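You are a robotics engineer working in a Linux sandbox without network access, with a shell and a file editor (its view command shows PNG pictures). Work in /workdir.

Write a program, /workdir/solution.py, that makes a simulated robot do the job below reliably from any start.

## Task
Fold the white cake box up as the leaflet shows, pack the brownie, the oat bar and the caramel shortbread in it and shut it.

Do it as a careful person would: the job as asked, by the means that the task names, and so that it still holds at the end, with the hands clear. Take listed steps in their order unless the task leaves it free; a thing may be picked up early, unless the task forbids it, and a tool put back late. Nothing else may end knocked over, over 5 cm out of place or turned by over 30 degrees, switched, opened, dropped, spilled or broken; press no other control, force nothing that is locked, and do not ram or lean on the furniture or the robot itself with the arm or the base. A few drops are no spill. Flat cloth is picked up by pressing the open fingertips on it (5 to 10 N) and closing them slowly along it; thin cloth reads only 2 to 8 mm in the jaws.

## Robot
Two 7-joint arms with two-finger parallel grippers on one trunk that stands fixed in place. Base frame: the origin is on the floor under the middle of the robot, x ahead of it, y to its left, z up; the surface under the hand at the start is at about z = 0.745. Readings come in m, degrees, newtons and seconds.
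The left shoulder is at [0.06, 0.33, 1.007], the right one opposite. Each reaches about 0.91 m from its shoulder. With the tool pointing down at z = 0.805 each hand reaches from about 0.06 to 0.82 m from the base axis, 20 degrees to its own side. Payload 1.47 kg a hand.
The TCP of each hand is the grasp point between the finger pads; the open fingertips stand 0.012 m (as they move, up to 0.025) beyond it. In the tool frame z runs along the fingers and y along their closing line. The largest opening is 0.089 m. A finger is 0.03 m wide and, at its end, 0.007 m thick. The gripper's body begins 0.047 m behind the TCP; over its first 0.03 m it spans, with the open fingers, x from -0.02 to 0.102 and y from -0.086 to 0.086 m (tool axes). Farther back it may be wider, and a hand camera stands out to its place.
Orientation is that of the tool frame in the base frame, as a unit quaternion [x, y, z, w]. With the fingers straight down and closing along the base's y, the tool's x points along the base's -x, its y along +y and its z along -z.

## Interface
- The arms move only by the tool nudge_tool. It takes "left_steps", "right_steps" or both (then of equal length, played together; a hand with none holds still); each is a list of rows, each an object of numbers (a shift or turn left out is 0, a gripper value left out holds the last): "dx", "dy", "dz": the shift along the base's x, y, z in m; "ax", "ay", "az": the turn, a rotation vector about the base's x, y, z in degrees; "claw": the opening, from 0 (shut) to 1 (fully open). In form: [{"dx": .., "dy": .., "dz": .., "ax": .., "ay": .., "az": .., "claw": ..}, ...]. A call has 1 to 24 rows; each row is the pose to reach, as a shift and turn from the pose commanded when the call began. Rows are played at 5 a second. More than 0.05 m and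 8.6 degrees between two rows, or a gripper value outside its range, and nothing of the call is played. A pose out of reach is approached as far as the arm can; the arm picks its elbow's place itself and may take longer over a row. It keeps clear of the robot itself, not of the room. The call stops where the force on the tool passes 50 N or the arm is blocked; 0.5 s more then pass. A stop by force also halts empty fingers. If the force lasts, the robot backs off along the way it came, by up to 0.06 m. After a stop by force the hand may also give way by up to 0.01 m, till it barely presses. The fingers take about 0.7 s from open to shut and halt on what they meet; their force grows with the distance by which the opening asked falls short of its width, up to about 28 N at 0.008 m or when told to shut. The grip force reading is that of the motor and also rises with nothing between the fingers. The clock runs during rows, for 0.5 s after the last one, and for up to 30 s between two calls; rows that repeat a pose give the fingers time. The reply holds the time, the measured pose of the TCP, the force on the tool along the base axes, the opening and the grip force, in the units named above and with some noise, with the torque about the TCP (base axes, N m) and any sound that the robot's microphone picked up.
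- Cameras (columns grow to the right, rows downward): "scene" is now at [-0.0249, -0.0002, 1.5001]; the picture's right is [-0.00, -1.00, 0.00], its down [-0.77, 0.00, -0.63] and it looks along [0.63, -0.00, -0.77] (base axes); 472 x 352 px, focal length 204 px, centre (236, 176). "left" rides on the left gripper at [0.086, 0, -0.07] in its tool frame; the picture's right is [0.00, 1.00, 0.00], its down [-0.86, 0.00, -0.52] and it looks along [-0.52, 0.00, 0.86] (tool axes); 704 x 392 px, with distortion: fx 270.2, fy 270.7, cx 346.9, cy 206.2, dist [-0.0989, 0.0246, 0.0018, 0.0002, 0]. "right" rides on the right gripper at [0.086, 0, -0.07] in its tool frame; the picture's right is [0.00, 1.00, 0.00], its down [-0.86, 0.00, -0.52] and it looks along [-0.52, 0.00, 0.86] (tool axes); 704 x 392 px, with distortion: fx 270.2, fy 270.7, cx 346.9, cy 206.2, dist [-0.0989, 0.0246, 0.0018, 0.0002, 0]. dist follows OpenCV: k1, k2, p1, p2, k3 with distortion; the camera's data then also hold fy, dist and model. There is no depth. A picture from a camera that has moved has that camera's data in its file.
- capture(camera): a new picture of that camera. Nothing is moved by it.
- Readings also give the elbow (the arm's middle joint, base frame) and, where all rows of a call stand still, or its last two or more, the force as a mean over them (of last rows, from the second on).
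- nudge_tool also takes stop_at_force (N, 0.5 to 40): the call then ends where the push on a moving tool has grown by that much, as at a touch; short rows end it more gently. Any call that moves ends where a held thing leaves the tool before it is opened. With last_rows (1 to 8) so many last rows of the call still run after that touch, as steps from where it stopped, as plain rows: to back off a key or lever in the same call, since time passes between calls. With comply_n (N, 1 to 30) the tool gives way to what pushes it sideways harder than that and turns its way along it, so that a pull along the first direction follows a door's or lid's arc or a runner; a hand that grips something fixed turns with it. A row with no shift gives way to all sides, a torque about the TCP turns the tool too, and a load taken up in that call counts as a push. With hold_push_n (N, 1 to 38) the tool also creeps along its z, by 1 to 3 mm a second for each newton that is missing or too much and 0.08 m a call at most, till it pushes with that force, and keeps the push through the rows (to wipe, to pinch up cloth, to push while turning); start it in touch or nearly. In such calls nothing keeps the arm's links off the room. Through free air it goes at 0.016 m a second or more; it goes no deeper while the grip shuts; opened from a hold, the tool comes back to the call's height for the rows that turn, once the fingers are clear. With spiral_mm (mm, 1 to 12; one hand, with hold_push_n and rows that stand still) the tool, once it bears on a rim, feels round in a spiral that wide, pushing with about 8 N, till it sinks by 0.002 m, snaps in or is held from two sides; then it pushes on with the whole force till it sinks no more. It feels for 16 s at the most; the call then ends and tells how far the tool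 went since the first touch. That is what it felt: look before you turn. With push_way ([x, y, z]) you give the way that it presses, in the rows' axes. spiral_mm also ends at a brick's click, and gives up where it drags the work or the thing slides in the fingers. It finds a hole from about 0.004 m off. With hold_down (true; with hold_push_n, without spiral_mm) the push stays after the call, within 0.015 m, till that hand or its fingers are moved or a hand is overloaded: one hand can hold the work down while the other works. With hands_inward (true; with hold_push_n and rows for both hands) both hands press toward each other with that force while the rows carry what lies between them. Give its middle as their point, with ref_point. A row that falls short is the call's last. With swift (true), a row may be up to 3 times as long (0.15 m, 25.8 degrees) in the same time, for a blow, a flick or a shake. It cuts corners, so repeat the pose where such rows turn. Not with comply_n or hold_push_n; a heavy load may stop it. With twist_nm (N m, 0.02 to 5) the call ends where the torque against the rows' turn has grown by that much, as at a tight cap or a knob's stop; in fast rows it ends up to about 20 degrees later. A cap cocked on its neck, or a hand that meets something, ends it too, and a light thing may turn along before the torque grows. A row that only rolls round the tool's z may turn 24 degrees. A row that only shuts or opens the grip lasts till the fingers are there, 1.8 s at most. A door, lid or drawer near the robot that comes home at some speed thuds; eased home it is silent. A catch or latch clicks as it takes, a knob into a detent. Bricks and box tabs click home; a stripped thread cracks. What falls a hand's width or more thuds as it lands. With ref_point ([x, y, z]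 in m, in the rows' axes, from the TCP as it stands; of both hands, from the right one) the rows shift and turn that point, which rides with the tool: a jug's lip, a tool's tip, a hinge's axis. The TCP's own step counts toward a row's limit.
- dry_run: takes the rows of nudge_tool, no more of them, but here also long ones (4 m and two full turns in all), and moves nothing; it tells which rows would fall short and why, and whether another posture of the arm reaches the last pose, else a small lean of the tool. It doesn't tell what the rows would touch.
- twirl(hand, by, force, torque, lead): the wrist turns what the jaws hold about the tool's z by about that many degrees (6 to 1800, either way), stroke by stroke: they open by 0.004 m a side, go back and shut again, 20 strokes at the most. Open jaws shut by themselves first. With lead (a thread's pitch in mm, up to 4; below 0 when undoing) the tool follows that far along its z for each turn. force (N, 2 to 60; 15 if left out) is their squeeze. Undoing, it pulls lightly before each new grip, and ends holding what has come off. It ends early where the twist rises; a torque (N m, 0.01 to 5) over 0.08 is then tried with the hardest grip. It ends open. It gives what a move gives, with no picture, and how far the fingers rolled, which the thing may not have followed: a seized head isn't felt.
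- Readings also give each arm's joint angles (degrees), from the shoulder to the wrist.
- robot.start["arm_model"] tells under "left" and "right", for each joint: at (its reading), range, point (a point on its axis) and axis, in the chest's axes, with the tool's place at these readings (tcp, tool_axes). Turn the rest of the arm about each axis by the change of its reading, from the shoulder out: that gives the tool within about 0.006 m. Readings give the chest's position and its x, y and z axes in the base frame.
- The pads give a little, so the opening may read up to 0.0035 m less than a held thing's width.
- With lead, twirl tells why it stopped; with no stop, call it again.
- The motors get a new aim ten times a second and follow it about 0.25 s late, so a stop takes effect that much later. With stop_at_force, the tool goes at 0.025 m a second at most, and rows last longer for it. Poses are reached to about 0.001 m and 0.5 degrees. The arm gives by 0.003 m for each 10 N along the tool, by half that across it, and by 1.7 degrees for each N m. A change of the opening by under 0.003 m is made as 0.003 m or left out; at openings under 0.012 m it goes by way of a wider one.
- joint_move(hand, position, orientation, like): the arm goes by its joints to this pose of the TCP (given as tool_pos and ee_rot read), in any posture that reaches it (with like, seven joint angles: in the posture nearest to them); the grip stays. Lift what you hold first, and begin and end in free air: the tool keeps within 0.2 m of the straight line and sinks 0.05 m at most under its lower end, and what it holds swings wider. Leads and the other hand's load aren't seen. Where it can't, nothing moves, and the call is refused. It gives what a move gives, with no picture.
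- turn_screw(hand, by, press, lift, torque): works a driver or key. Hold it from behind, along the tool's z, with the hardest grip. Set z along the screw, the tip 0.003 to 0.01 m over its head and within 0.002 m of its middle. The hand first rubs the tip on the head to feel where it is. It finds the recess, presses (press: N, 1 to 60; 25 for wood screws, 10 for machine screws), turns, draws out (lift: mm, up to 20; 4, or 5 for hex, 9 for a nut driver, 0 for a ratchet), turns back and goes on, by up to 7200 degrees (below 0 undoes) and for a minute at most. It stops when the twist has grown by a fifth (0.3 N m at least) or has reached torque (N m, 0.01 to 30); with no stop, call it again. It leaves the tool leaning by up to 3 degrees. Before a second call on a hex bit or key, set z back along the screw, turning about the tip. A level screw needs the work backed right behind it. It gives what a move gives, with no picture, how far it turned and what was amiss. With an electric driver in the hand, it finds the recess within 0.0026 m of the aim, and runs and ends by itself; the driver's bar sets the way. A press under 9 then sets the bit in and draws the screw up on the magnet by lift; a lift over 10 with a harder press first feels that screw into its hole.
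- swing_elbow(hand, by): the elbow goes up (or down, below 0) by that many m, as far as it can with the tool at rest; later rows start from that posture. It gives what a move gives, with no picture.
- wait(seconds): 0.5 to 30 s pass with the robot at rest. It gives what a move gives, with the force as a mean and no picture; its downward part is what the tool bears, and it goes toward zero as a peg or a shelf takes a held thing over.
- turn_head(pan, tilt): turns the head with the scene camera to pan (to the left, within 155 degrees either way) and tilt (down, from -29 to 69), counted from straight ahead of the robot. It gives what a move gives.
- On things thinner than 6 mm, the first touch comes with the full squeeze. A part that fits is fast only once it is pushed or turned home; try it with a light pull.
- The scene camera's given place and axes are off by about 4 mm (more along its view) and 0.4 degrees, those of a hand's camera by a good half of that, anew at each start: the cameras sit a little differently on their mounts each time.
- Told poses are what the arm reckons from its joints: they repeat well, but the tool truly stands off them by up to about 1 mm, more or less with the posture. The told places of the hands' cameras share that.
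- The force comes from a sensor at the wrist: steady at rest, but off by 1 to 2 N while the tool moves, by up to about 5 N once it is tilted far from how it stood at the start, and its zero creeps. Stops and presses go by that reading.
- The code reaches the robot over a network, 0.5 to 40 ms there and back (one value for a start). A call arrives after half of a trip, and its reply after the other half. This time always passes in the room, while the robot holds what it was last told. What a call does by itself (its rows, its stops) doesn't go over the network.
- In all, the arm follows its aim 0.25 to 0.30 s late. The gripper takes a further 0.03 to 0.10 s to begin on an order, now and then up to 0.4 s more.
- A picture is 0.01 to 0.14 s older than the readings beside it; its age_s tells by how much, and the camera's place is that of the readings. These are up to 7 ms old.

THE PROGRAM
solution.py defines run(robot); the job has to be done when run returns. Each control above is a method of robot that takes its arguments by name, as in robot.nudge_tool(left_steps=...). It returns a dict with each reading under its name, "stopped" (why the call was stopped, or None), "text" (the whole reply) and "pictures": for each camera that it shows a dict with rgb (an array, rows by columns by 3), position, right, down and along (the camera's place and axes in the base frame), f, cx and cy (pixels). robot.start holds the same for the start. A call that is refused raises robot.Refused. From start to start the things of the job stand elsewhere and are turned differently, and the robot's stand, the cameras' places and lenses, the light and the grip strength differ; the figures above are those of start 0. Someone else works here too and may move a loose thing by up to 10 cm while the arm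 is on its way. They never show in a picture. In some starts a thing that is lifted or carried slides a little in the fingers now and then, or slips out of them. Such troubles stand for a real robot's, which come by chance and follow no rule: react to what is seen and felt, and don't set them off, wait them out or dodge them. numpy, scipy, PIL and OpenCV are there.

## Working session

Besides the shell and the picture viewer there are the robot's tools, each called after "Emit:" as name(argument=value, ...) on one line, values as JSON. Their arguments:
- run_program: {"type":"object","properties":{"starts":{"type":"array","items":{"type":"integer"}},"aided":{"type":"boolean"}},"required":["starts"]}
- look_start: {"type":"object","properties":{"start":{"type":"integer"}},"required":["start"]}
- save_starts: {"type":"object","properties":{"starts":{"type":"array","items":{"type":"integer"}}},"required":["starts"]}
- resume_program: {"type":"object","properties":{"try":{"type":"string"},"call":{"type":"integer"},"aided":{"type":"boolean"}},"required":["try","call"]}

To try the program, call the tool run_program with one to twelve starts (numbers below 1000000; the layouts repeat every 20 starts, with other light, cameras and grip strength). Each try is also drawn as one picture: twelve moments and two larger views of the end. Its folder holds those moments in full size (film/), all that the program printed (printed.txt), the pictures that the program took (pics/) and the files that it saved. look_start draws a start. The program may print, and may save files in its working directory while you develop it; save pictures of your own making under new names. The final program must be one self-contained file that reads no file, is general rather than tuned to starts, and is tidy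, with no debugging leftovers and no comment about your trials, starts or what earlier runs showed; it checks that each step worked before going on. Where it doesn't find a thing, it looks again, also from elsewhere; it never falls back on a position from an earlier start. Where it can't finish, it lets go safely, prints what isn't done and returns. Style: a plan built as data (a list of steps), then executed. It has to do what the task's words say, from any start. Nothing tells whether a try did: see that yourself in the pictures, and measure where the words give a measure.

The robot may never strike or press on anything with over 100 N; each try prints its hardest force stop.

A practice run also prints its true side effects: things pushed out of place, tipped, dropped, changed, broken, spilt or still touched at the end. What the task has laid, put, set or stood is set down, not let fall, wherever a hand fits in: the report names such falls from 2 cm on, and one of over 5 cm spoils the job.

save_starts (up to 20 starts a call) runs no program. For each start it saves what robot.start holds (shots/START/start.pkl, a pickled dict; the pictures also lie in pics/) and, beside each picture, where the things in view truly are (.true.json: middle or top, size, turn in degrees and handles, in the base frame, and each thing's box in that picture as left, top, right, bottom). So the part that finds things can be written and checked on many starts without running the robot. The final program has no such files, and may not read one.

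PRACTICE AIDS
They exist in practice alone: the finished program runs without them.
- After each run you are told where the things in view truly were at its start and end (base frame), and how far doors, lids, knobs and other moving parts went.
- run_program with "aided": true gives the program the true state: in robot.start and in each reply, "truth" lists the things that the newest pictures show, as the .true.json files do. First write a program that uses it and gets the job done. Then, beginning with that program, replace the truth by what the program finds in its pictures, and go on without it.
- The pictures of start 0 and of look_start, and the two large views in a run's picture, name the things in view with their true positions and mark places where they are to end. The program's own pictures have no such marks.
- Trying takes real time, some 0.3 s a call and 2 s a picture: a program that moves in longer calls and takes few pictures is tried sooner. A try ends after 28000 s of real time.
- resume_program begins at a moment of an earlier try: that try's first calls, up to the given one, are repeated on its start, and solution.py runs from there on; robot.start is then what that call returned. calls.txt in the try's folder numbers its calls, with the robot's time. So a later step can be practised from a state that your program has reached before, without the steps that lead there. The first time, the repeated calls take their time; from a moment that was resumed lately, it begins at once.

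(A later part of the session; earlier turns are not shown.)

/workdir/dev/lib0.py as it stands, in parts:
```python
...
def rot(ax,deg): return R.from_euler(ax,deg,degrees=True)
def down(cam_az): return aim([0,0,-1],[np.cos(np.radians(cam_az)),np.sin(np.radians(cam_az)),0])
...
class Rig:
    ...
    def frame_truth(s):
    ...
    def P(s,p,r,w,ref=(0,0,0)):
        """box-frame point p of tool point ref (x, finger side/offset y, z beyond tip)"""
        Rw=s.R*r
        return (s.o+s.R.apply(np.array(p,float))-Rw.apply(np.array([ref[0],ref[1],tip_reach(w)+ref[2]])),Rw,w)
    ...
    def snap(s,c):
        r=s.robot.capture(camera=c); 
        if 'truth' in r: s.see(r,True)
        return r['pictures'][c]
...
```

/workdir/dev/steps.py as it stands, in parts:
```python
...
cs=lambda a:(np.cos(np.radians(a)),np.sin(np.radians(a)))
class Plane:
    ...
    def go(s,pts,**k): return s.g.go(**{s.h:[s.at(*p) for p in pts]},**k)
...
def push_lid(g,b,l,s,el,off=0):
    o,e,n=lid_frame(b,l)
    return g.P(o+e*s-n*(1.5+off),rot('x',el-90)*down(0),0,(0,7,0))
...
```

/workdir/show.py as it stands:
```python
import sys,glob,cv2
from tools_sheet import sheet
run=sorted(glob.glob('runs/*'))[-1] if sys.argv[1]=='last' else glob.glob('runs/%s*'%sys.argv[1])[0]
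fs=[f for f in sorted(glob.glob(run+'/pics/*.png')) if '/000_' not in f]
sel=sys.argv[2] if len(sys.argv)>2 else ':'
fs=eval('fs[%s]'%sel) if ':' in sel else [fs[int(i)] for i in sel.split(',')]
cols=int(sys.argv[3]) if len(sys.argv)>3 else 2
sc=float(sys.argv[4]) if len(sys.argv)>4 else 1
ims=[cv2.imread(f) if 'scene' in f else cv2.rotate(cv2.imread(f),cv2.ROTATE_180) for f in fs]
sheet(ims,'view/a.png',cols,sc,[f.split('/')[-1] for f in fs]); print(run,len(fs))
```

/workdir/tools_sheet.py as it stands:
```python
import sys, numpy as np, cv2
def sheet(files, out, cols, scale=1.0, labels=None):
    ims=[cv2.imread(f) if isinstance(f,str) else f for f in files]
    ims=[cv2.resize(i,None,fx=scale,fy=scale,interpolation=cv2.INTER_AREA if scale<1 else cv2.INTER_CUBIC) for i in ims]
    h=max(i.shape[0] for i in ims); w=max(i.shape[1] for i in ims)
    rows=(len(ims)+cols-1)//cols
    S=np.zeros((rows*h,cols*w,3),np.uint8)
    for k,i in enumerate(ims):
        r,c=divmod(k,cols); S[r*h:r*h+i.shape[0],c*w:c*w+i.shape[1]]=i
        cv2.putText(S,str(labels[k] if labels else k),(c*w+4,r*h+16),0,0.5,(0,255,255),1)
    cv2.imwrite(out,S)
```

```bash
cd /workdir && ls && cat dev/lib0.py && cat dev/steps.py && cat dev/e5.py && tail -5 runs/048_start2/calls.txt
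```

```text
dev
geo.py
pics
rect.py
runs
shots
show.py
solution.py
start0
tools_sheet.py
top.py
view
import re
import numpy as np
from scipy.spatial.transform import Rotation as R, Slerp
np.set_printoptions(precision=1,suppress=True,linewidth=200)
FULL=88.9
def tip_reach(w):
    a=np.arccos((w/2-9.0)/55.0)
    return 55.0*np.sin(a)-29.9
def aim(along,cam):
    z=np.array(along,float); z/=np.linalg.norm(z)
    x=np.array(cam,float); x-=z*(x@z); x/=np.linalg.norm(x)
    return R.from_matrix(np.column_stack([x,np.cross(z,x),z]))
def rot(ax,deg): return R.from_euler(ax,deg,degrees=True)
def down(cam_az): return aim([0,0,-1],[np.cos(np.radians(cam_az)),np.sin(np.radians(cam_az)),0])
BODY=np.array([(x,y,z) for z,xs,ys in((-47,(-20,20),(-50,50)),(-90,(-38,38),(-55,55)),(-150,(-45,45),(-45,45)),(-50,(72,104),(-22,22)),(-80,(72,104),(-22,22))) for x in xs for y in ys],float)
class Rig:
    def __init__(s,robot):
        s.robot=robot; s.last=robot.start; s.cmd={}; s.w={}; s.show=None
        for h in('left','right'): s.sync(h); s.w[h]=s.last[h+'_gripper_width']*1000
        s.o=np.zeros(3); s.R=R.identity(); s.T={}; s.A={}; s.note(s.last)
    def note(s,r):
        s.last=r
        s.see(r)
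    def see(s,r,keep=False):
        s.T={**(s.T if keep else {}),**{t['name'].replace('white cake box ',''):t for t in r.get('truth',[])}}
        s.A.update({n:t['now'] for n,t in s.T.items() if 'now' in t})
    def pose(s,h): return np.array(s.last[h+'_tool_pos'])*1000,R.from_quat(s.last[h+'_ee_rot'])
    def sync(s,h): s.cmd[h]=s.pose(h)
    def frame_truth(s):
        b=s.T['white cake box']; P={'left side':(-86.5,0),'right side':(86.5,0),'front wall':(0,-91.5),'back wall':(0,91.5)}
        A=[(0,0)];B=[b['centre'][:2]]
        for n,p in P.items():
            if n in s.T: A.append(p);B.append(s.T[n]['pivot'][:2])
        if 'lid' in s.T and 'back wall' in s.T and abs(s.T['back wall']['now'])<1 and abs(s.T['lid']['now'])<1: A+= [(0,229.4),(0,142.6)]; B+=[s.T['lid']['centre'][:2],s.T['lid']['pivot'][:2]]
        A=np.array(A,float);B=np.array(B)*1000;a=A-A.mean(0);b=B-B.mean(0)
        yaw=np.arctan2((a[:,0]*b[:,1]-a[:,1]*b[:,0]).sum(),(a*b).sum())
        s.R=R.from_euler('z',yaw); s.o=np.r_[B.mean(0),745.0]-s.R.apply(np.r_[A.mean(0),0])
        print('frame',s.o,round(np.degrees(yaw),2))
    def P(s,p,r,w,ref=(0,0,0)):
        """box-frame point p of tool point ref (x, finger side/offset y, z beyond tip)"""
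        Rw=s.R*r
        return (s.o+s.R.apply(np.array(p,float))-Rw.apply(np.array([ref[0],ref[1],tip_reach(w)+ref[2]])),Rw,w)
    def tip(s,h,ref=(0,0,0)):
        p,r=s.pose(h); w=s.last[h+'_gripper_width']*1000
        return s.R.inv().apply(p+r.apply([ref[0],ref[1],tip_reach(w)+ref[2]])-s.o)
    def force(s,h): return s.R.inv().apply(s.last[h+'_force'])
    def dense(s,h,way,step,turn):
        out=[];p0,r0=s.cmd[h];w0=s.w[h]
        for p,r,w in way:
            rv=(r*r0.inv()).as_rotvec()
            n=int(max(np.linalg.norm(p-p0)/step,np.degrees(np.linalg.norm(rv))/turn,1e-9)-1e-6)+1
            for i in range(1,n+1): out.append((p0+(p-p0)*i/n,R.from_rotvec(rv*i/n)*r0,w0+(w-w0)*i/n))
            p0,r0,w0=p,r,w
        return out
    def go(s,step=35,turn=8,left=None,right=None,**opt):
        paths={h:s.dense(h,w,step,turn) for h,w in(('left',left),('right',right)) if w}
        for h,pa in paths.items():
            low=min((p+r.apply(BODY))[:,2].min() for p,r,w in pa)-745
            assert low>4,(h,low)
        n=max(map(len,paths.values()))
        for h in paths: paths[h]+=[paths[h][-1]]*(n-len(paths[h]))
        k=0
        while k<n:
            arg={}; start={h:(*s.cmd[h],s.w[h]) for h in paths}
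            for h,pa in paths.items():
                p0,r0=s.cmd[h]; rows=[]
                for p,r,w in pa[k:k+24]:
                    d=(p-p0)/1000; a=(r*r0.inv()).as_rotvec(degrees=True)
                    rows.append(dict(zip(('dx','dy','dz','ax','ay','az','claw'),map(float,(*d,*a,np.clip(w/FULL,0,1))))))
                arg[h+'_steps']=rows; s.cmd[h]=(p,r); s.w[h]=w
            s.note(s.robot.nudge_tool(**arg,**opt))
            extra=[l for l in s.last['text'].split('\n') if not l.startswith(('t:','left_','right_','chest','head pan','left joints','right joints','stops so far')) and 'as much as was asked' not in l]
            if extra: print('  NOTE',extra)
            if any('short' in l or 'reach' in l for l in extra): raise RuntimeError(extra)
            why=s.last['stopped']
            if not why: k+=24; continue
            if 'left the tool' in why:
                for h in paths: s.sync(h)
                rest={h:pa[k+int(re.search(r'row (\d+)',why)[1])-1:] for h,pa in paths.items()}
                return s.go(step,turn,**rest,**opt)
            if 'now the measured one' in why:
                for h in s.cmd: s.sync(h)
                raise RuntimeError(why)
            for h,pa in paths.items():
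                pts=[start[h]]+pa[k:k+24]; q=s.pose(h)[0]; best=None
                for (a,ra,wa),(b,rb,wb) in zip(pts,pts[1:]):
                    f=np.clip((q-a)@(b-a)/max((b-a)@(b-a),1e-9),0,1); c=a+f*(b-a); e=np.linalg.norm(q-c)
                    if best is None or e<best[0]: best=(e,c,R.from_rotvec((rb*ra.inv()).as_rotvec()*f)*ra,wa+f*(wb-wa))
                s.cmd[h]=best[1:3]; s.w[h]=best[3]
            return why
    def jump(s,h,P,like=None):
        p,r,w=P; kw={'like':like} if like else {}
        s.note(s.robot.joint_move(hand=h,position=list(map(float,p/1000)),orientation=list(map(float,r.as_quat())),**kw)); s.cmd[h]=(p,r)
        print('jump',h,s.last['stopped'],s.last[h+'_joint angles'],s.pose(h)[0]-p)
    def snap(s,c):
        r=s.robot.capture(camera=c); 
        if 'truth' in r: s.see(r,True)
        return r['pictures'][c]
    def angles(s):
        ab=lambda n:''.join(x[0] for x in n.split()).upper() if n!='lid' else 'lid'
        b=s.T.get('white cake box')
        return ' '.join(f"{ab(n)}={t['now']:.0f}" for n,t in sorted(s.T.items()) if 'now' in t and abs(t['now'])>0.4 and (s.show is None or ab(n) in s.show))+(f" | {s.R.inv().apply(np.array(b['centre'])*1000-s.o).round().astype(int)} {b['yaw']:.0f} t{b['tilt']}" if b else '')
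    def say(s,tag,h,ref=(0,0,0)):
        print(tag,'tip',s.tip(h,ref),'err',s.R.inv().apply(s.pose(h)[0]-s.cmd[h][0]),'F',s.force(h),'w',round(s.last[h+'_gripper_width']*1000,1),s.angles(), s.last.get('sound',''))
    def hold(s,h,n,lean=(0,0)):
        opt=dict(hold_push_n=n,hold_down=True,push_way=[0,0,-1])
        s.note(s.robot.nudge_tool(**{h+'_steps':[{'dx':0.0}]*6},**opt))
        for i in range(4):
            f=np.array(s.last[h+'_force'])[:2]+s.R.apply([*lean,0])[:2]; d=f/1.7/1000
            if np.linalg.norm(f)<1.5: break
            s.note(s.robot.nudge_tool(**{h+'_steps':[{'dx':float(d[0]*k),'dy':float(d[1]*k)} for k in(.33,.66,1,1,1)]},**opt))
        s.say(f' hold {i}',h)
        s.sync(h)
UP=np.array([0,0,1.])
cs=lambda a:(np.cos(np.radians(a)),np.sin(np.radians(a)))
class Plane:
    def __init__(s,g,h,hinge,out,r,w,ref):
        s.g,s.h,s.hinge,s.out,s.r,s.w,s.ref=g,h,np.array([*hinge,0.]),np.array([*out,0.]),r,w,ref
    def at(s,d,z): return s.g.P(s.hinge+s.out*d+UP*z,s.r,s.w,s.ref)
    def go(s,pts,**k): return s.g.go(**{s.h:[s.at(*p) for p in pts]},**k)
    def meas(s,tag):
        g=s.g;t=g.tip(s.h,s.ref)-s.hinge; f=g.force(s.h); m,f=np.array([t@s.out,t[2]]),np.array([f@s.out,f[2]])
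        if tag: print(tag,m,f,g.angles(),g.last.get('sound',''))
        return m,f
def lift(p,L0,N=13,end=34,gap=5,release=True):
    p.go([(L0+gap,70),(L0+gap,5)])
    p.go([(L0+gap,-3)],step=1.5,stop_at_force=1.5)
    z0=p.meas('')[0][1]
    c=np.array([L0-N/3,z0-0.3]); p.go([(L0+gap,z0),c],step=1.5)
    for i in range(4):
        m,f=p.meas('')
        if abs(N-f[0])<N/12 and m[1]<z0+0.5: break
        c+=[-(N-f[0])/1.6,min(0,z0-m[1])+max(0,f[1]-1.5)/3.5]; p.go([c],step=1)
    m,f=p.meas(f'loaded {i}'); off=c-m; L=m[0]
    def arc(a):
        c,s=cs(a); return np.array([(L+off[0])*c-off[1]*s,z0+(L+off[0])*s+off[1]*c])
    p.go([arc(b) for b in np.linspace(0,end,13)[1:]],step=20); m,f=p.meas(f'arc')
    if not release: return L
    p.go([(L0+gap,m[1]-6)],step=5); return p.meas('released')
def raise_(p,L0,a0,below=12,pre=3):
    p.go([(L0+6,2),(L0*cs(a0)[0]-pre,2)],step=4); p.meas('under')
    pts=[]
    for a in range(a0+8,91,10):
        c,s=cs(a); pts.append((L0*c+1.5*s-pre,min(L0-below,2+L0*(s-cs(a0)[1]))))
    p.go(pts[:3],step=L0/13); p.meas('push'); p.go(pts[3:],step=L0/8); p.meas('push')
def overfold(p,end,cycles):
    on=lambda a,rad=40:np.array([rad*cs(a)[0]+1.5*cs(a)[1],1.5+rad*cs(a)[1]-1.5*cs(a)[0]])
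    want=on(end); cmd=want-[0,5]
    for c in range(cycles):
        p.go([on(a) for a in range(80 if c else 100,141,12)]+[(on(140)+cmd)/2,cmd],step=10)
        for k in range(3):
            e=want-p.meas('')[0]
            if e[1]>-1: break
            cmd=cmd+e*[1,1.1]; p.go([cmd],step=2)
        p.meas(f'over {k}')
        p.go([on(a) for a in range(140,60,-12)],step=15); p.meas(' free')
def side(g,h,sx,r,y=20,n=3,end=159):
    p=Plane(g,h,(sx*86.5,y),(sx,0),r,0,(-15,0,0))
    g.show=('LS','LFE') if sx<0 else ('RS','RFE')
    lift(p,51.5); raise_(p,51.5,6,pre=4)
    overfold(p,end,n)
    p.go([(20,85)])
def twist(g,h,hinge,axis,flap,r,rad,first,end,back,cycles=1,wide=50,approach=70):
    """grip a flap (direction flap from the hinge point) and turn it about axis"""
    hinge,axis,flap=(np.array(v,float) for v in(hinge,axis,flap))
    def at(a,w,off=0):
        T=R.from_rotvec(axis*np.radians(a))
        return g.P(hinge+T.apply(flap*rad-r.apply([0,0,off])),T*r,w)
    arc=lambda a,b:[at(x,0) for x in np.linspace(a,b,int(abs(b-a)/8)+2)[1:]]
    g.go(**{h:[at(first,wide,approach),at(first,wide)]})
    g.go(**{h:[at(first,wide*k) for k in(.75,.5,.25,.05,0,0)]}); g.say('gripped',h)
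    for c in range(cycles):
        g.go(**{h:arc(back if c else first,end)}); g.say('twist',h)
        g.go(**{h:arc(end,back)})
    g.go(**{h:[at(back,10),at(back,20),at(back,24),at(back,24,approach)]}); g.say('free',h)
def ear(g,h,sx,sy,end=160,lean=3,cycles=3,first=-15):
    g.show=[('L' if sx<0 else 'R')+x for x in('S','FE' if sy<0 else 'BE')]
    up=np.array([sx*cs(lean)[1],0,cs(lean)[0]]); flap=np.array([0,sy,0.])
    twist(g,h,np.array([sx*86.5,sy*88.2,1.5])+up*33,up*sx*sy,flap,aim(-up,-sx*flap),46,first,end,86,cycles,wide=80)
def pin(g,h,xy,n=26,push=(0,0),lean=20):
    r=rot('x',lean)*down(-90) if h=='right' else rot('x',-lean)*down(90)
    g.go(**{h:[g.P([*xy,100],r,0),g.P([*xy,15],r,0)]})
    g.go(**{h:[g.P([*xy,7],r,0)]},step=2); g.hold(h,n,push); g.snap(h); g.frame_truth()
    return r
def unpin(g,h,z=100):
    p,r=g.cmd[h]; q=g.pose(h)[0]
    g.go(**{h:[(p+[0,0,4],r,0),(p+[0,0,8],r,0),(p+[0,0,12],r,0),(p+[0,0,16],r,0),(p+[0,0,z],r,0)]}); g.sync(h)
def front_wall(g,h):
    g.show=('FW','WT','IW','LS','RS','LFE','RFE')
    r=rot('x',-1.5)*down(-90)
    lift(Plane(g,h,(0,-146),(0,-1),r,0,(-15,0,0)),54,N=11,end=60)
    p=Plane(g,h,(0,-91.5),(0,-1),r,0,(-15,0,0))
    p.go([(114,2),(104,2)],step=4)
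    p.go([(L*cs(a)[0],L*cs(a)[1]-10) for a in range(15,100,10) for L in[np.interp(a,(5,25),(105,101))]],step=10); p.meas('up')
    pts=[(-3.3+42*cs(a)[0]+1.5*cs(a)[1],52.7+42*cs(a)[1]-1.5*cs(a)[0]) for a in range(110,171,10)]
    p.go(pts,step=8); p.meas('level')
    p.go(pts[::-1]+[(10,92),(55,85),(55,130)],step=20); p.meas('free')
def roll(g,h,bend=55):
    def at(din,dout,z,r=down(0)): return g.P([0,-91.5-(din+dout)/2,z],r,dout-din)
    def push(fw,b,rho=35):
        q=51.2*np.array(cs(fw))+6.6*np.array(cs(fw+10))+rho*np.array(cs(fw+b))+1.5*np.array(cs(fw+b-90))+[0,1.5]
        return at(q[0]+7,q[0]+67,q[1])
    g.go(**{h:[at(55,115,120),at(55,115,78)]})
    for fw in (50,60,70,80,90): g.go(**{h:[push(fw,bend)]},step=6); g.say(f'fw {fw}',h)
    for b in (65,75): g.go(**{h:[push(90,b)]},step=6); g.say(f'b {b}',h)
    g.go(**{h:[at(-36,16,61)]},step=4); g.say('level',h)
    for psi in range(10,91,10):
        c,s=cs(psi)
        g.go(**{h:[at(-(2+6*psi/90)-36*c,np.interp(psi,(10,30),(12,1.5)),60-6*psi/90-36*s)]},step=2); g.say(f'psi {psi}',h); print('   grip',g.last[h+'_grasp_force'])
    P=at(-8.1,1.5,18); g.go(**{h:[(P[0],P[1],0)]*3}); g.say('pinch',h); g.snap('left')
    g.go(**{h:[at(-20,12,19)]},step=3); g.say('open',h)
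    g.go(**{h:[at(-40,30,19),at(-40,30,120)]}); g.snap('left'); g.snap(h); g.say('free',h)
def flap_pt(fw,wt,iw,rho):
    e=lambda a:np.array([-cs(a)[0],cs(a)[1]])
    return np.array([-91.5,1.5])+51.2*e(fw)+6.6*e(fw+wt)+rho*e(fw+wt+iw)+1.5*e(fw+wt+iw-90)
def lid_frame(bw,lam):
    o=np.array([0,91.6+51*cs(bw)[0],1.5+51*cs(bw)[1]]); c,s=cs(bw+lam)
    return o,np.array([0,c,s]),np.array([0,-s,c])
def pin2(g,h,xy,r,n=22,push=(0,0)):
    g.go(**{h:[g.P([*xy,100],r,0),g.P([*xy,15],r,0)]})
    g.go(**{h:[g.P([*xy,6],r,0)]},step=2); g.hold(h,n,push); g.snap(h); g.frame_truth()
def wing(g,h,sx,cycles=1):
    g.show=('BW','lid','LF','LLW' if sx<0 else 'RLW'); flap=np.array([sx,0,0.])
    o,e,n=lid_frame(g.A['back wall'],g.A['lid'])
    tool=lambda tilt:aim(-(e*cs(tilt)[0]+flap*cs(tilt)[1]),flap)
    def at(a,w,grip):
        tilt,rad,s0=grip; T=R.from_rotvec(np.cross(flap,n)*np.radians(a))
        return g.P(o+e*s0+flap*81.7+T.apply(flap*rad),T*tool(tilt),w)
    arc=lambda a,b,grip:[at(x,0,grip) for x in np.linspace(a,b,int(abs(b-a)/8)+2)[1:]]
    A=(14,36,134)
    g.go(**{h:[at(0,60,(0,40,200)),at(0,60,A)]})
    g.go(**{h:[at(0,60*k,A) for k in(.75,.5,.25,.05,0,0)]}); g.say('gripped',h)
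    g.go(**{h:arc(0,126,A)}); g.say('twist',h)
    g.go(**{h:arc(126,63,A)+[at(63,w,A) for w in(10,20,30)]+[at(63,30,(10,45,180)),at(0,44,(5,50,180))]}); g.snap(h); g.snap('scene'); g.say('off',h)
    def jaws(x,front,back,s=141):
        return g.P(o+e*s+flap*x+n*(front+back)/2,tool(np.interp(x,(65,112),(22,8))),max(0,front-back),(-15,0,0))
    def on(a): return jaws(81.7+36*cs(a)[0]+1.5*cs(a)[1],36*cs(a)[1]-1.5*cs(a)[0]-np.interp(a,(90,170),(2,0)),-1.5-np.interp(a,(105,128),(12,0)))
    g.go(**{h:[jaws(112,29,-14)]}); g.say('beside',h); g.snap(h)
    for c in range(cycles):
        g.go(**{h:[on(a) for a in range(70,131,10)]},step=6); g.say('130',h)
        g.go(**{h:[on(a) for a in (140,150,160,170)]+[jaws(46,1.5,1.5)]*3},step=3); g.say('pinch',h)
        g.go(**{h:[on(a) for a in range(160,69,-10)]},step=8)
    g.go(**{h:[jaws(112,29,-14),g.P(o+e*190+flap*120,tool(0),43),g.P(o+e*245+flap*100,tool(-5),43)]}); g.say('free',h)
def push_lid(g,b,l,s,el,off=0):
    o,e,n=lid_frame(b,l)
    return g.P(o+e*s-n*(1.5+off),rot('x',el-90)*down(0),0,(0,7,0))
def tuck_at(g,bw,lam,tuck,w,rad=22,pull=0):
    o,e,n=lid_frame(bw,lam); t=e*cs(tuck)[0]+n*cs(tuck)[1]
    return g.P(o+e*(174+pull)+t*rad,aim(-t,[1,0,0]),w)
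def run(robot):
    g=Rig(robot); g.snap('left'); g.snap('right'); g.frame_truth(); g.w['right']=0; g.w['left']=0
    h='left'; g.show=('BW','lid','LF')
    at=lambda *a,**k:tuck_at(g,*a,**k)
    g.w['left']=60; g.hold('right',29,(3.5,0)); g.snap('right'); g.frame_truth()
    for sx in (1,-1):
        g.snap('scene'); wing(g,h,sx,1); g.snap(h); g.snap('scene')
        if sx>0:
            o,e,n=lid_frame(g.A['back wall'],g.A['lid'])
            g.go(left=[g.P(o+e*260,aim(-e,n),60),g.P(o+e*250+[-120,0,0],aim(-e,[-1,0,0]),60)]); g.hold('right',29,(-3.5,0)); g.snap(h); g.snap('right'); g.frame_truth(); print(g.last['left_joint angles'])
    g.hold('right',25); g.snap('right'); g.frame_truth()
    g.show=('BW','lid','LF','LLW','RLW','LBE','RBE')
    bw,lam=g.A['back wall'],g.A['lid']; o,e,n=lid_frame(bw,lam)
    g.go(left=[g.P(o+e*270+[-60,0,0],aim(-e,n),60),at(bw,lam,0,60,96),at(bw,lam,0,60,24)]+[at(bw,lam,0,w,24) for w in(45,30,15,3,0,0)]); g.say('gripped',h)
    g.go(left=[at(bw,lam,a,0,24,1) for a in range(10,107,6)]); g.say('twist',h); g.snap('scene')
    g.go(left=[at(bw,lam,a,0,24,1) for a in range(100,49,-6)]); g.say('back',h)
    g.go(left=[at(bw,lam,50,w,24) for w in(10,20,40)]+[at(bw,lam,50,40,90)]); g.say('free',h); g.snap(h); g.snap('scene')
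    unpin(g,'right',100); g.snap('right'); g.frame_truth()
    rb=rot('x',55)*down(0)
    g.go(right=[g.P([0,-130,100],rb,0),g.P([0,-110,32],rb,0),g.P([0,-98,32],rb,0)]); g.say('backstop','right')
    g.go(left=[g.P([0,350,230],rot('x',-50)*down(0),0),push_lid(g,18,12,160,14,10)]); g.say('behind',h); g.snap(h)
    for part in (((20,14,155,14),(32,18,125,24)),((45,22,90,33),(57,25,65,42)),((68,27,45,46),(80,28,40,48)),((90,32,40,50),),((90,40,40,52),(90,50,40,55)),((90,60,40,58),(90,72,40,62))):
        why=g.go(left=[push_lid(g,*p) for p in part],step=8,stop_at_force=12); g.snap('scene'); g.say(f'{part[-1]}',h); print('    R',g.force('right'))
        if why: break
    g.snap('right'); g.snap(h)
278 548.5 s capture
279 549.6 s nudge_tool
280 549.6 s capture
281 549.6 s capture
282 549.6 s capture
```

```bash
cd /workdir && ls dev runs && cat dev/e6.py
```

```text
dev:
e1.py
e2.py
e3.py
e4.py
e5.py
e6.py
lib0.py
steps.py

runs:
002_start1
003_start1
004_start2
005_start2
006_start2
007_start2
008_start2
009_start2
010_start2
011_start2
012_start2
013_start2
014_start2
015_start2
016_start2
017_start2
018_start2
019_start2
020_start2
021_start2
022_start2
023_start2
024_start2
025_start2
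026_start2
027_start2
028_start2
029_start2
030_start2
031_start2
032_start2
033_start2
034_start2
035_start2
036_start2
037_start2
038_start2
039_start2
040_start2
041_start2
042_start2
043_start2
044_start2
045_start2
046_start2
047_start2
048_start2
def run(robot):
    g=Rig(robot); g.frame_truth()
    rL=down(0); rR=down(-90)
    g.jump('right',g.P([0,-200,200],rR,FULL),like=[30,20,0,90,0,70,130])
    g.jump('left',g.P([0,150,200],rL,FULL),like=[20,20,0,90,0,70,0])
    g.snap('right'); g.snap('left'); g.frame_truth()
    g.go(left=[g.P([140,80,100],rL,0)])
    rH=pin(g,'right',(0,-15),push=(6,0))
    side(g,'left',1,rot('y',1.5)*rL); unpin(g,'right')
    g.go(left=[g.P([50,200,120],down(90),0)],right=[g.P([-60,-160,120],down(0),0),g.P([-150,-160,120],down(90),0),g.P([-160,-100,120],down(180),0)])
    rH=pin(g,'left',(0,15),push=(-6,0))
    side(g,'right',-1,rot('y',-1.5)*down(180),y=-20)
    g.go(right=[g.P([-130,-130,100],down(90),0),g.P([-130,-130,100],down(0),0),g.P([-130,-130,100],rR,0)])
    unpin(g,'left',20); pin(g,'left',(0,60),24,push=(0,-4))
    ear(g,'right',-1,-1); ear(g,'right',1,-1)
    g.go(right=[g.P([0,-200,100],rR,0)]); g.snap('right'); g.frame_truth()
    front_wall(g,'right'); g.snap('right')
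    roll(g,'right',50)
```

```bash
cd /workdir && cat runs/048_start2/printed.txt | tail -30; python3 show.py 048 -8: 4 0.8
```

```text
frame [509.8 156.  745. ] 0.0
[-115.8, 86.1, 99.7, 113.5, -31.2, 95.7, -175.2]
gripped tip [-117.4  242.3  108.4] err [ 0.2  1.1 -0.3] F [-1.   1.3  1.6] w 3.2 BW=27 lid=12 LF=-1 | [0 0 1] 0 t0 
twist tip [-62.  222.9 131.1] err [-1.2 -0.1 -0.3] F [-6.1  1.   1.1] w 3.2 BW=26 LLW=126 lid=14 LF=-1 | [0 0 1] 0 t0 
off tip [-131.1  278.3  136.9] err [ 0.5  1.2 -0.7] F [0.  0.5 0.9] w 42.3 BW=27 LLW=63 lid=12 LF=-1 | [0 0 1] 0 t0 
beside tip [-126.2  240.7  117.8] err [0.6 0.3 0.1] F [-0.1  0.6  0.8] w 42.3 BW=27 LLW=63 lid=12 LF=-1 | [0 0 1] 0 t0 
130 tip [-74.9 234.4 119.6] err [-1.2  0.2 -0.3] F [-4.7  1.   1.1] w 29.3 BW=26 LLW=128 lid=13 LF=-1 | [0 0 1] 0 t0 
pinch tip [-60.5 241.9 110.9] err [-0.7  0.8  0.3] F [-5.1  1.6  2. ] w 7.5 BW=27 LLW=172 lid=11 LF=-0 | [0 0 1] 0 t0 
free tip [-99.9 329.4 177.6] err [ 0.   1.4 -0.9] F [-0.2  0.4  0.6] w 44.4 BW=26 LLW=90 lid=11 | [0 0 1] 0 t0 
 hold 2 tip [ 4.6 26.9  3.7] err [-0.3  0.   0.1] F [-0.1 -1.2 26.2] w 0.0 BW=26 LLW=90 lid=11 | [-1  0  1] 0 t0 
frame [509.4 155.8 745. ] -0.17
gripped tip [ -0.2 297.1 142.2] err [-0.1  1.7 -0.6] F [-0.8  1.7  1.6] w 3.2 BW=26 LBE=88 LLW=90 lid=11 RBE=88 | [0 0 1] 0 t0 
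twist tip [ -0.2 258.9 142.8] err [-0.3  0.5 -0.4] F [-2.1 -0.   0. ] w 4.9 BW=21 LBE=88 LLW=90 lid=16 LF=99 RBE=88 | [0 0 1] 0 t0 
back tip [ -0.1 278.2 152.5] err [-0.   0.6 -0.3] F [ 0.9 -1.4 -0.7] w 3.2 BW=25 LBE=88 LLW=90 lid=12 LF=51 RBE=88 | [0 0 1] 0 t0 
free tip [ -0.4 282.1 217.3] err [-0.4  0.9 -0.9] F [-0.2  0.3  0.2] w 40.0 BW=25 LBE=88 LLW=90 lid=11 LF=49 RBE=88 | [0 0 1] 0 t0 
frame [505.4 153.4 745. ] -0.32
backstop tip [ -0.2 -97.7  31.7] err [-0.2  0.3 -0.3] F [-0.5 -0.3  0.4] w 0.0 LLW=90 lid=11 LF=48 RLW=90 | [0 0 1] 0 t0 
behind tip [ -0.4 287.   80.3] err [-0.4  0.9 -0.2] F [-0.2  0.5  0.7] w 0.0 LLW=90 lid=11 LF=48 RLW=90 | [0 0 1] 0 t0 
(32, 18, 125, 24) tip [ -0.4 220.3 116.8] err [-0.3  1.2 -0.2] F [-0.2  0.9  0.5] w 0.0 BW=36 LBE=88 LLW=90 lid=13 LF=48 RLW=90 | [0 0 1] 0 t0 
    R [-0.8  0.1  0.4]
(57, 25, 65, 42) tip [ -0.2 135.7 103.9] err [-0.2  1.2  0.6] F [-0.   1.3  0.5] w 0.0 BW=58 LBE=88 LLW=90 lid=20 LF=48 RBE=88 RLW=90 | [ 1 -2  2] 0 t0 
    R [-0.7 -0.5  0.2]
(80, 28, 40, 48) tip [-0.6 95.9 86.2] err [-0.5  1.3  0.6] F [0.3 1.8 0.9] w 0.0 BW=80 LBE=89 LLW=90 lid=22 LF=48 RBE=89 RLW=90 | [ 0 -2  1] 0 t0 
    R [-0.8 -1.  -0.2]
(90, 32, 40, 50) tip [-0.2 78.3 82.6] err [-0.1  1.3 -0.2] F [0.2 2.1 0.6] w 0.0 BW=90 LBE=90 LLW=90 lid=24 RBE=90 RLW=90 | [ 0 -2  2] 0 t0 
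    R [-0.7 -1.5 -0.1]
(90, 50, 40, 55) tip [ 0.9 69.3 76.4] err [0.9 1.7 1. ] F [-0.6  2.5  3.4] w 0.0 BW=90 LBE=90 LLW=90 lid=42 RBE=90 RLW=90 | [ 0 -2  1] 0 t0 
    R [-0.6 -1.6 -0.2]
(90, 72, 40, 62) tip [ 0.8 60.8 63.5] err [0.8 0.7 0.5] F [0.4 2.9 4. ] w 0.0 BW=90 LBE=90 LLW=90 lid=71 LF=48 RBE=90 RLW=90 | [ 0 -2  1] 0 t0 
    R [-0.7 -2.2  0. ]
runs/048_start2 8
```

View /workdir/view/a.png

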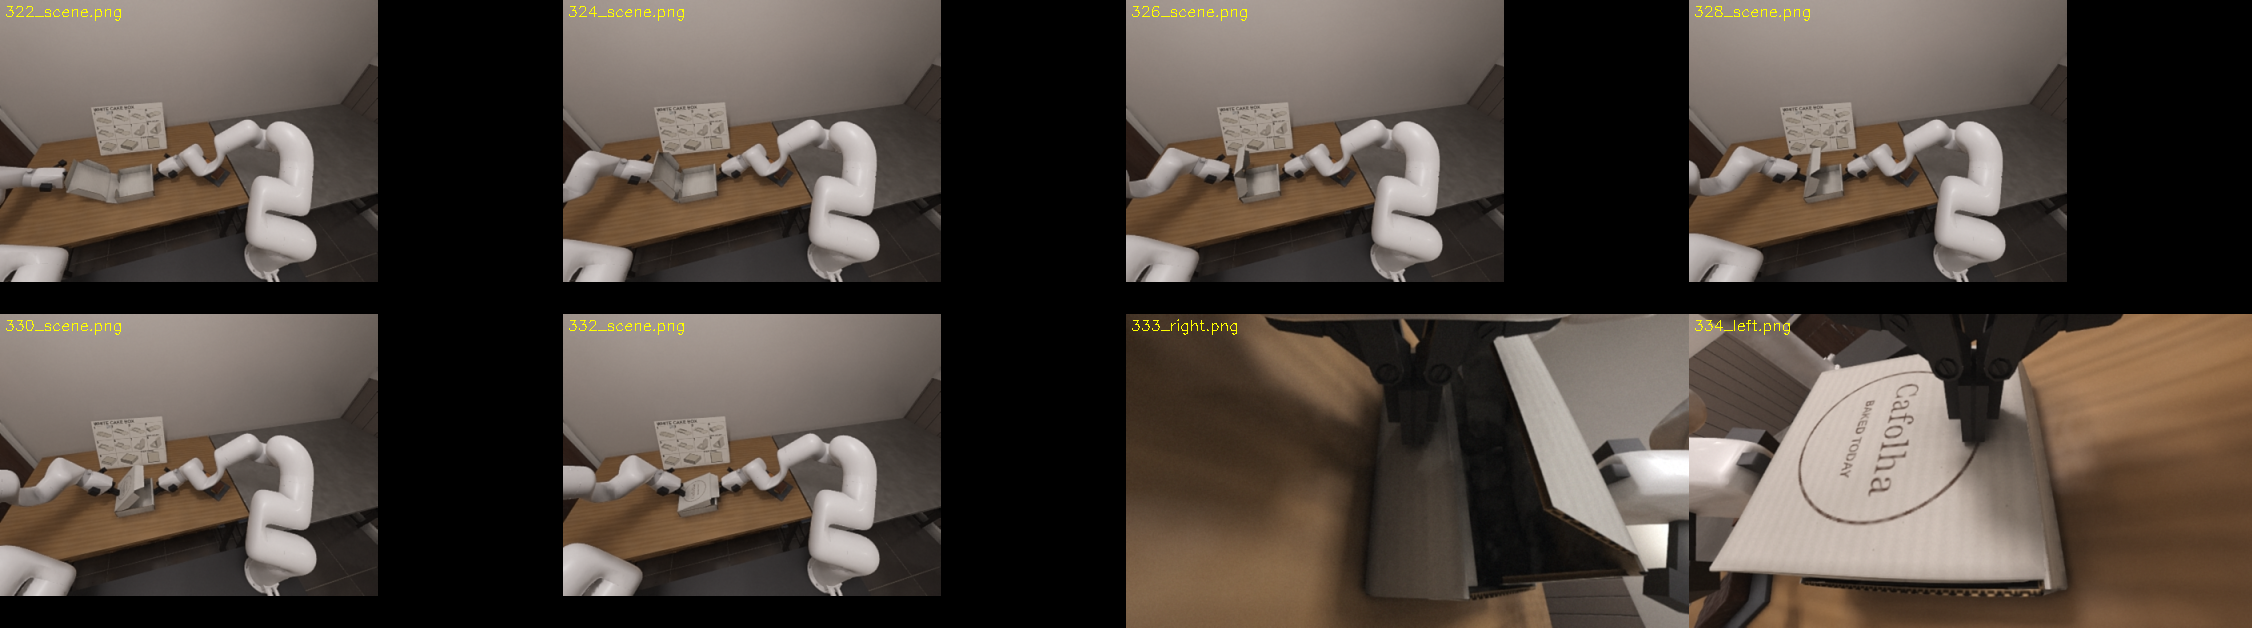

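```bash
cd /workdir && cat > dev/e5.py <<'EOF'
def run(robot):
    g=Rig(robot); g.snap('left'); g.snap('right'); g.frame_truth(); g.w['right']=0; g.w['left']=0
    g.show=('BW','lid','LF','LLW','RLW')
    rb=rot('x',62)*down(0)
    def say(t): g.snap('scene'); g.snap('right'); g.say(t,'left'); g.say('     R','right')
    g.go(right=[g.P([0,-125,40],rb,0),g.P([0,-135,110],rb,0)]); say('away')
    def on(psi,a,rad=34,off=0):
        hinge=np.array([91.6-174*cs(psi)[0],52.5+174*cs(psi)[1]]); c,s=cs(a-psi)
        q=hinge+rad*np.array([-c,-s])+(1.5+off)*np.array([-s,c])
        return g.P([0,*q],rb,0)
    for part in ((48,60,70),(80,90),(100,108)):
        why=g.go(right=[on(19,a) for a in part],step=6,stop_at_force=10); say(str(part))
    for l in (76,80,83):
        g.go(left=[push_lid(g,90,l,40,62+(l-72)/2)],step=3,stop_at_force=10); say(f'l {l}')
    g.go(right=[g.P([0,-110,90],rb,0)]); say('off')
EOF
cat dev/lib0.py dev/steps.py dev/e5.py > solution.py
```

```text
(no output)
```

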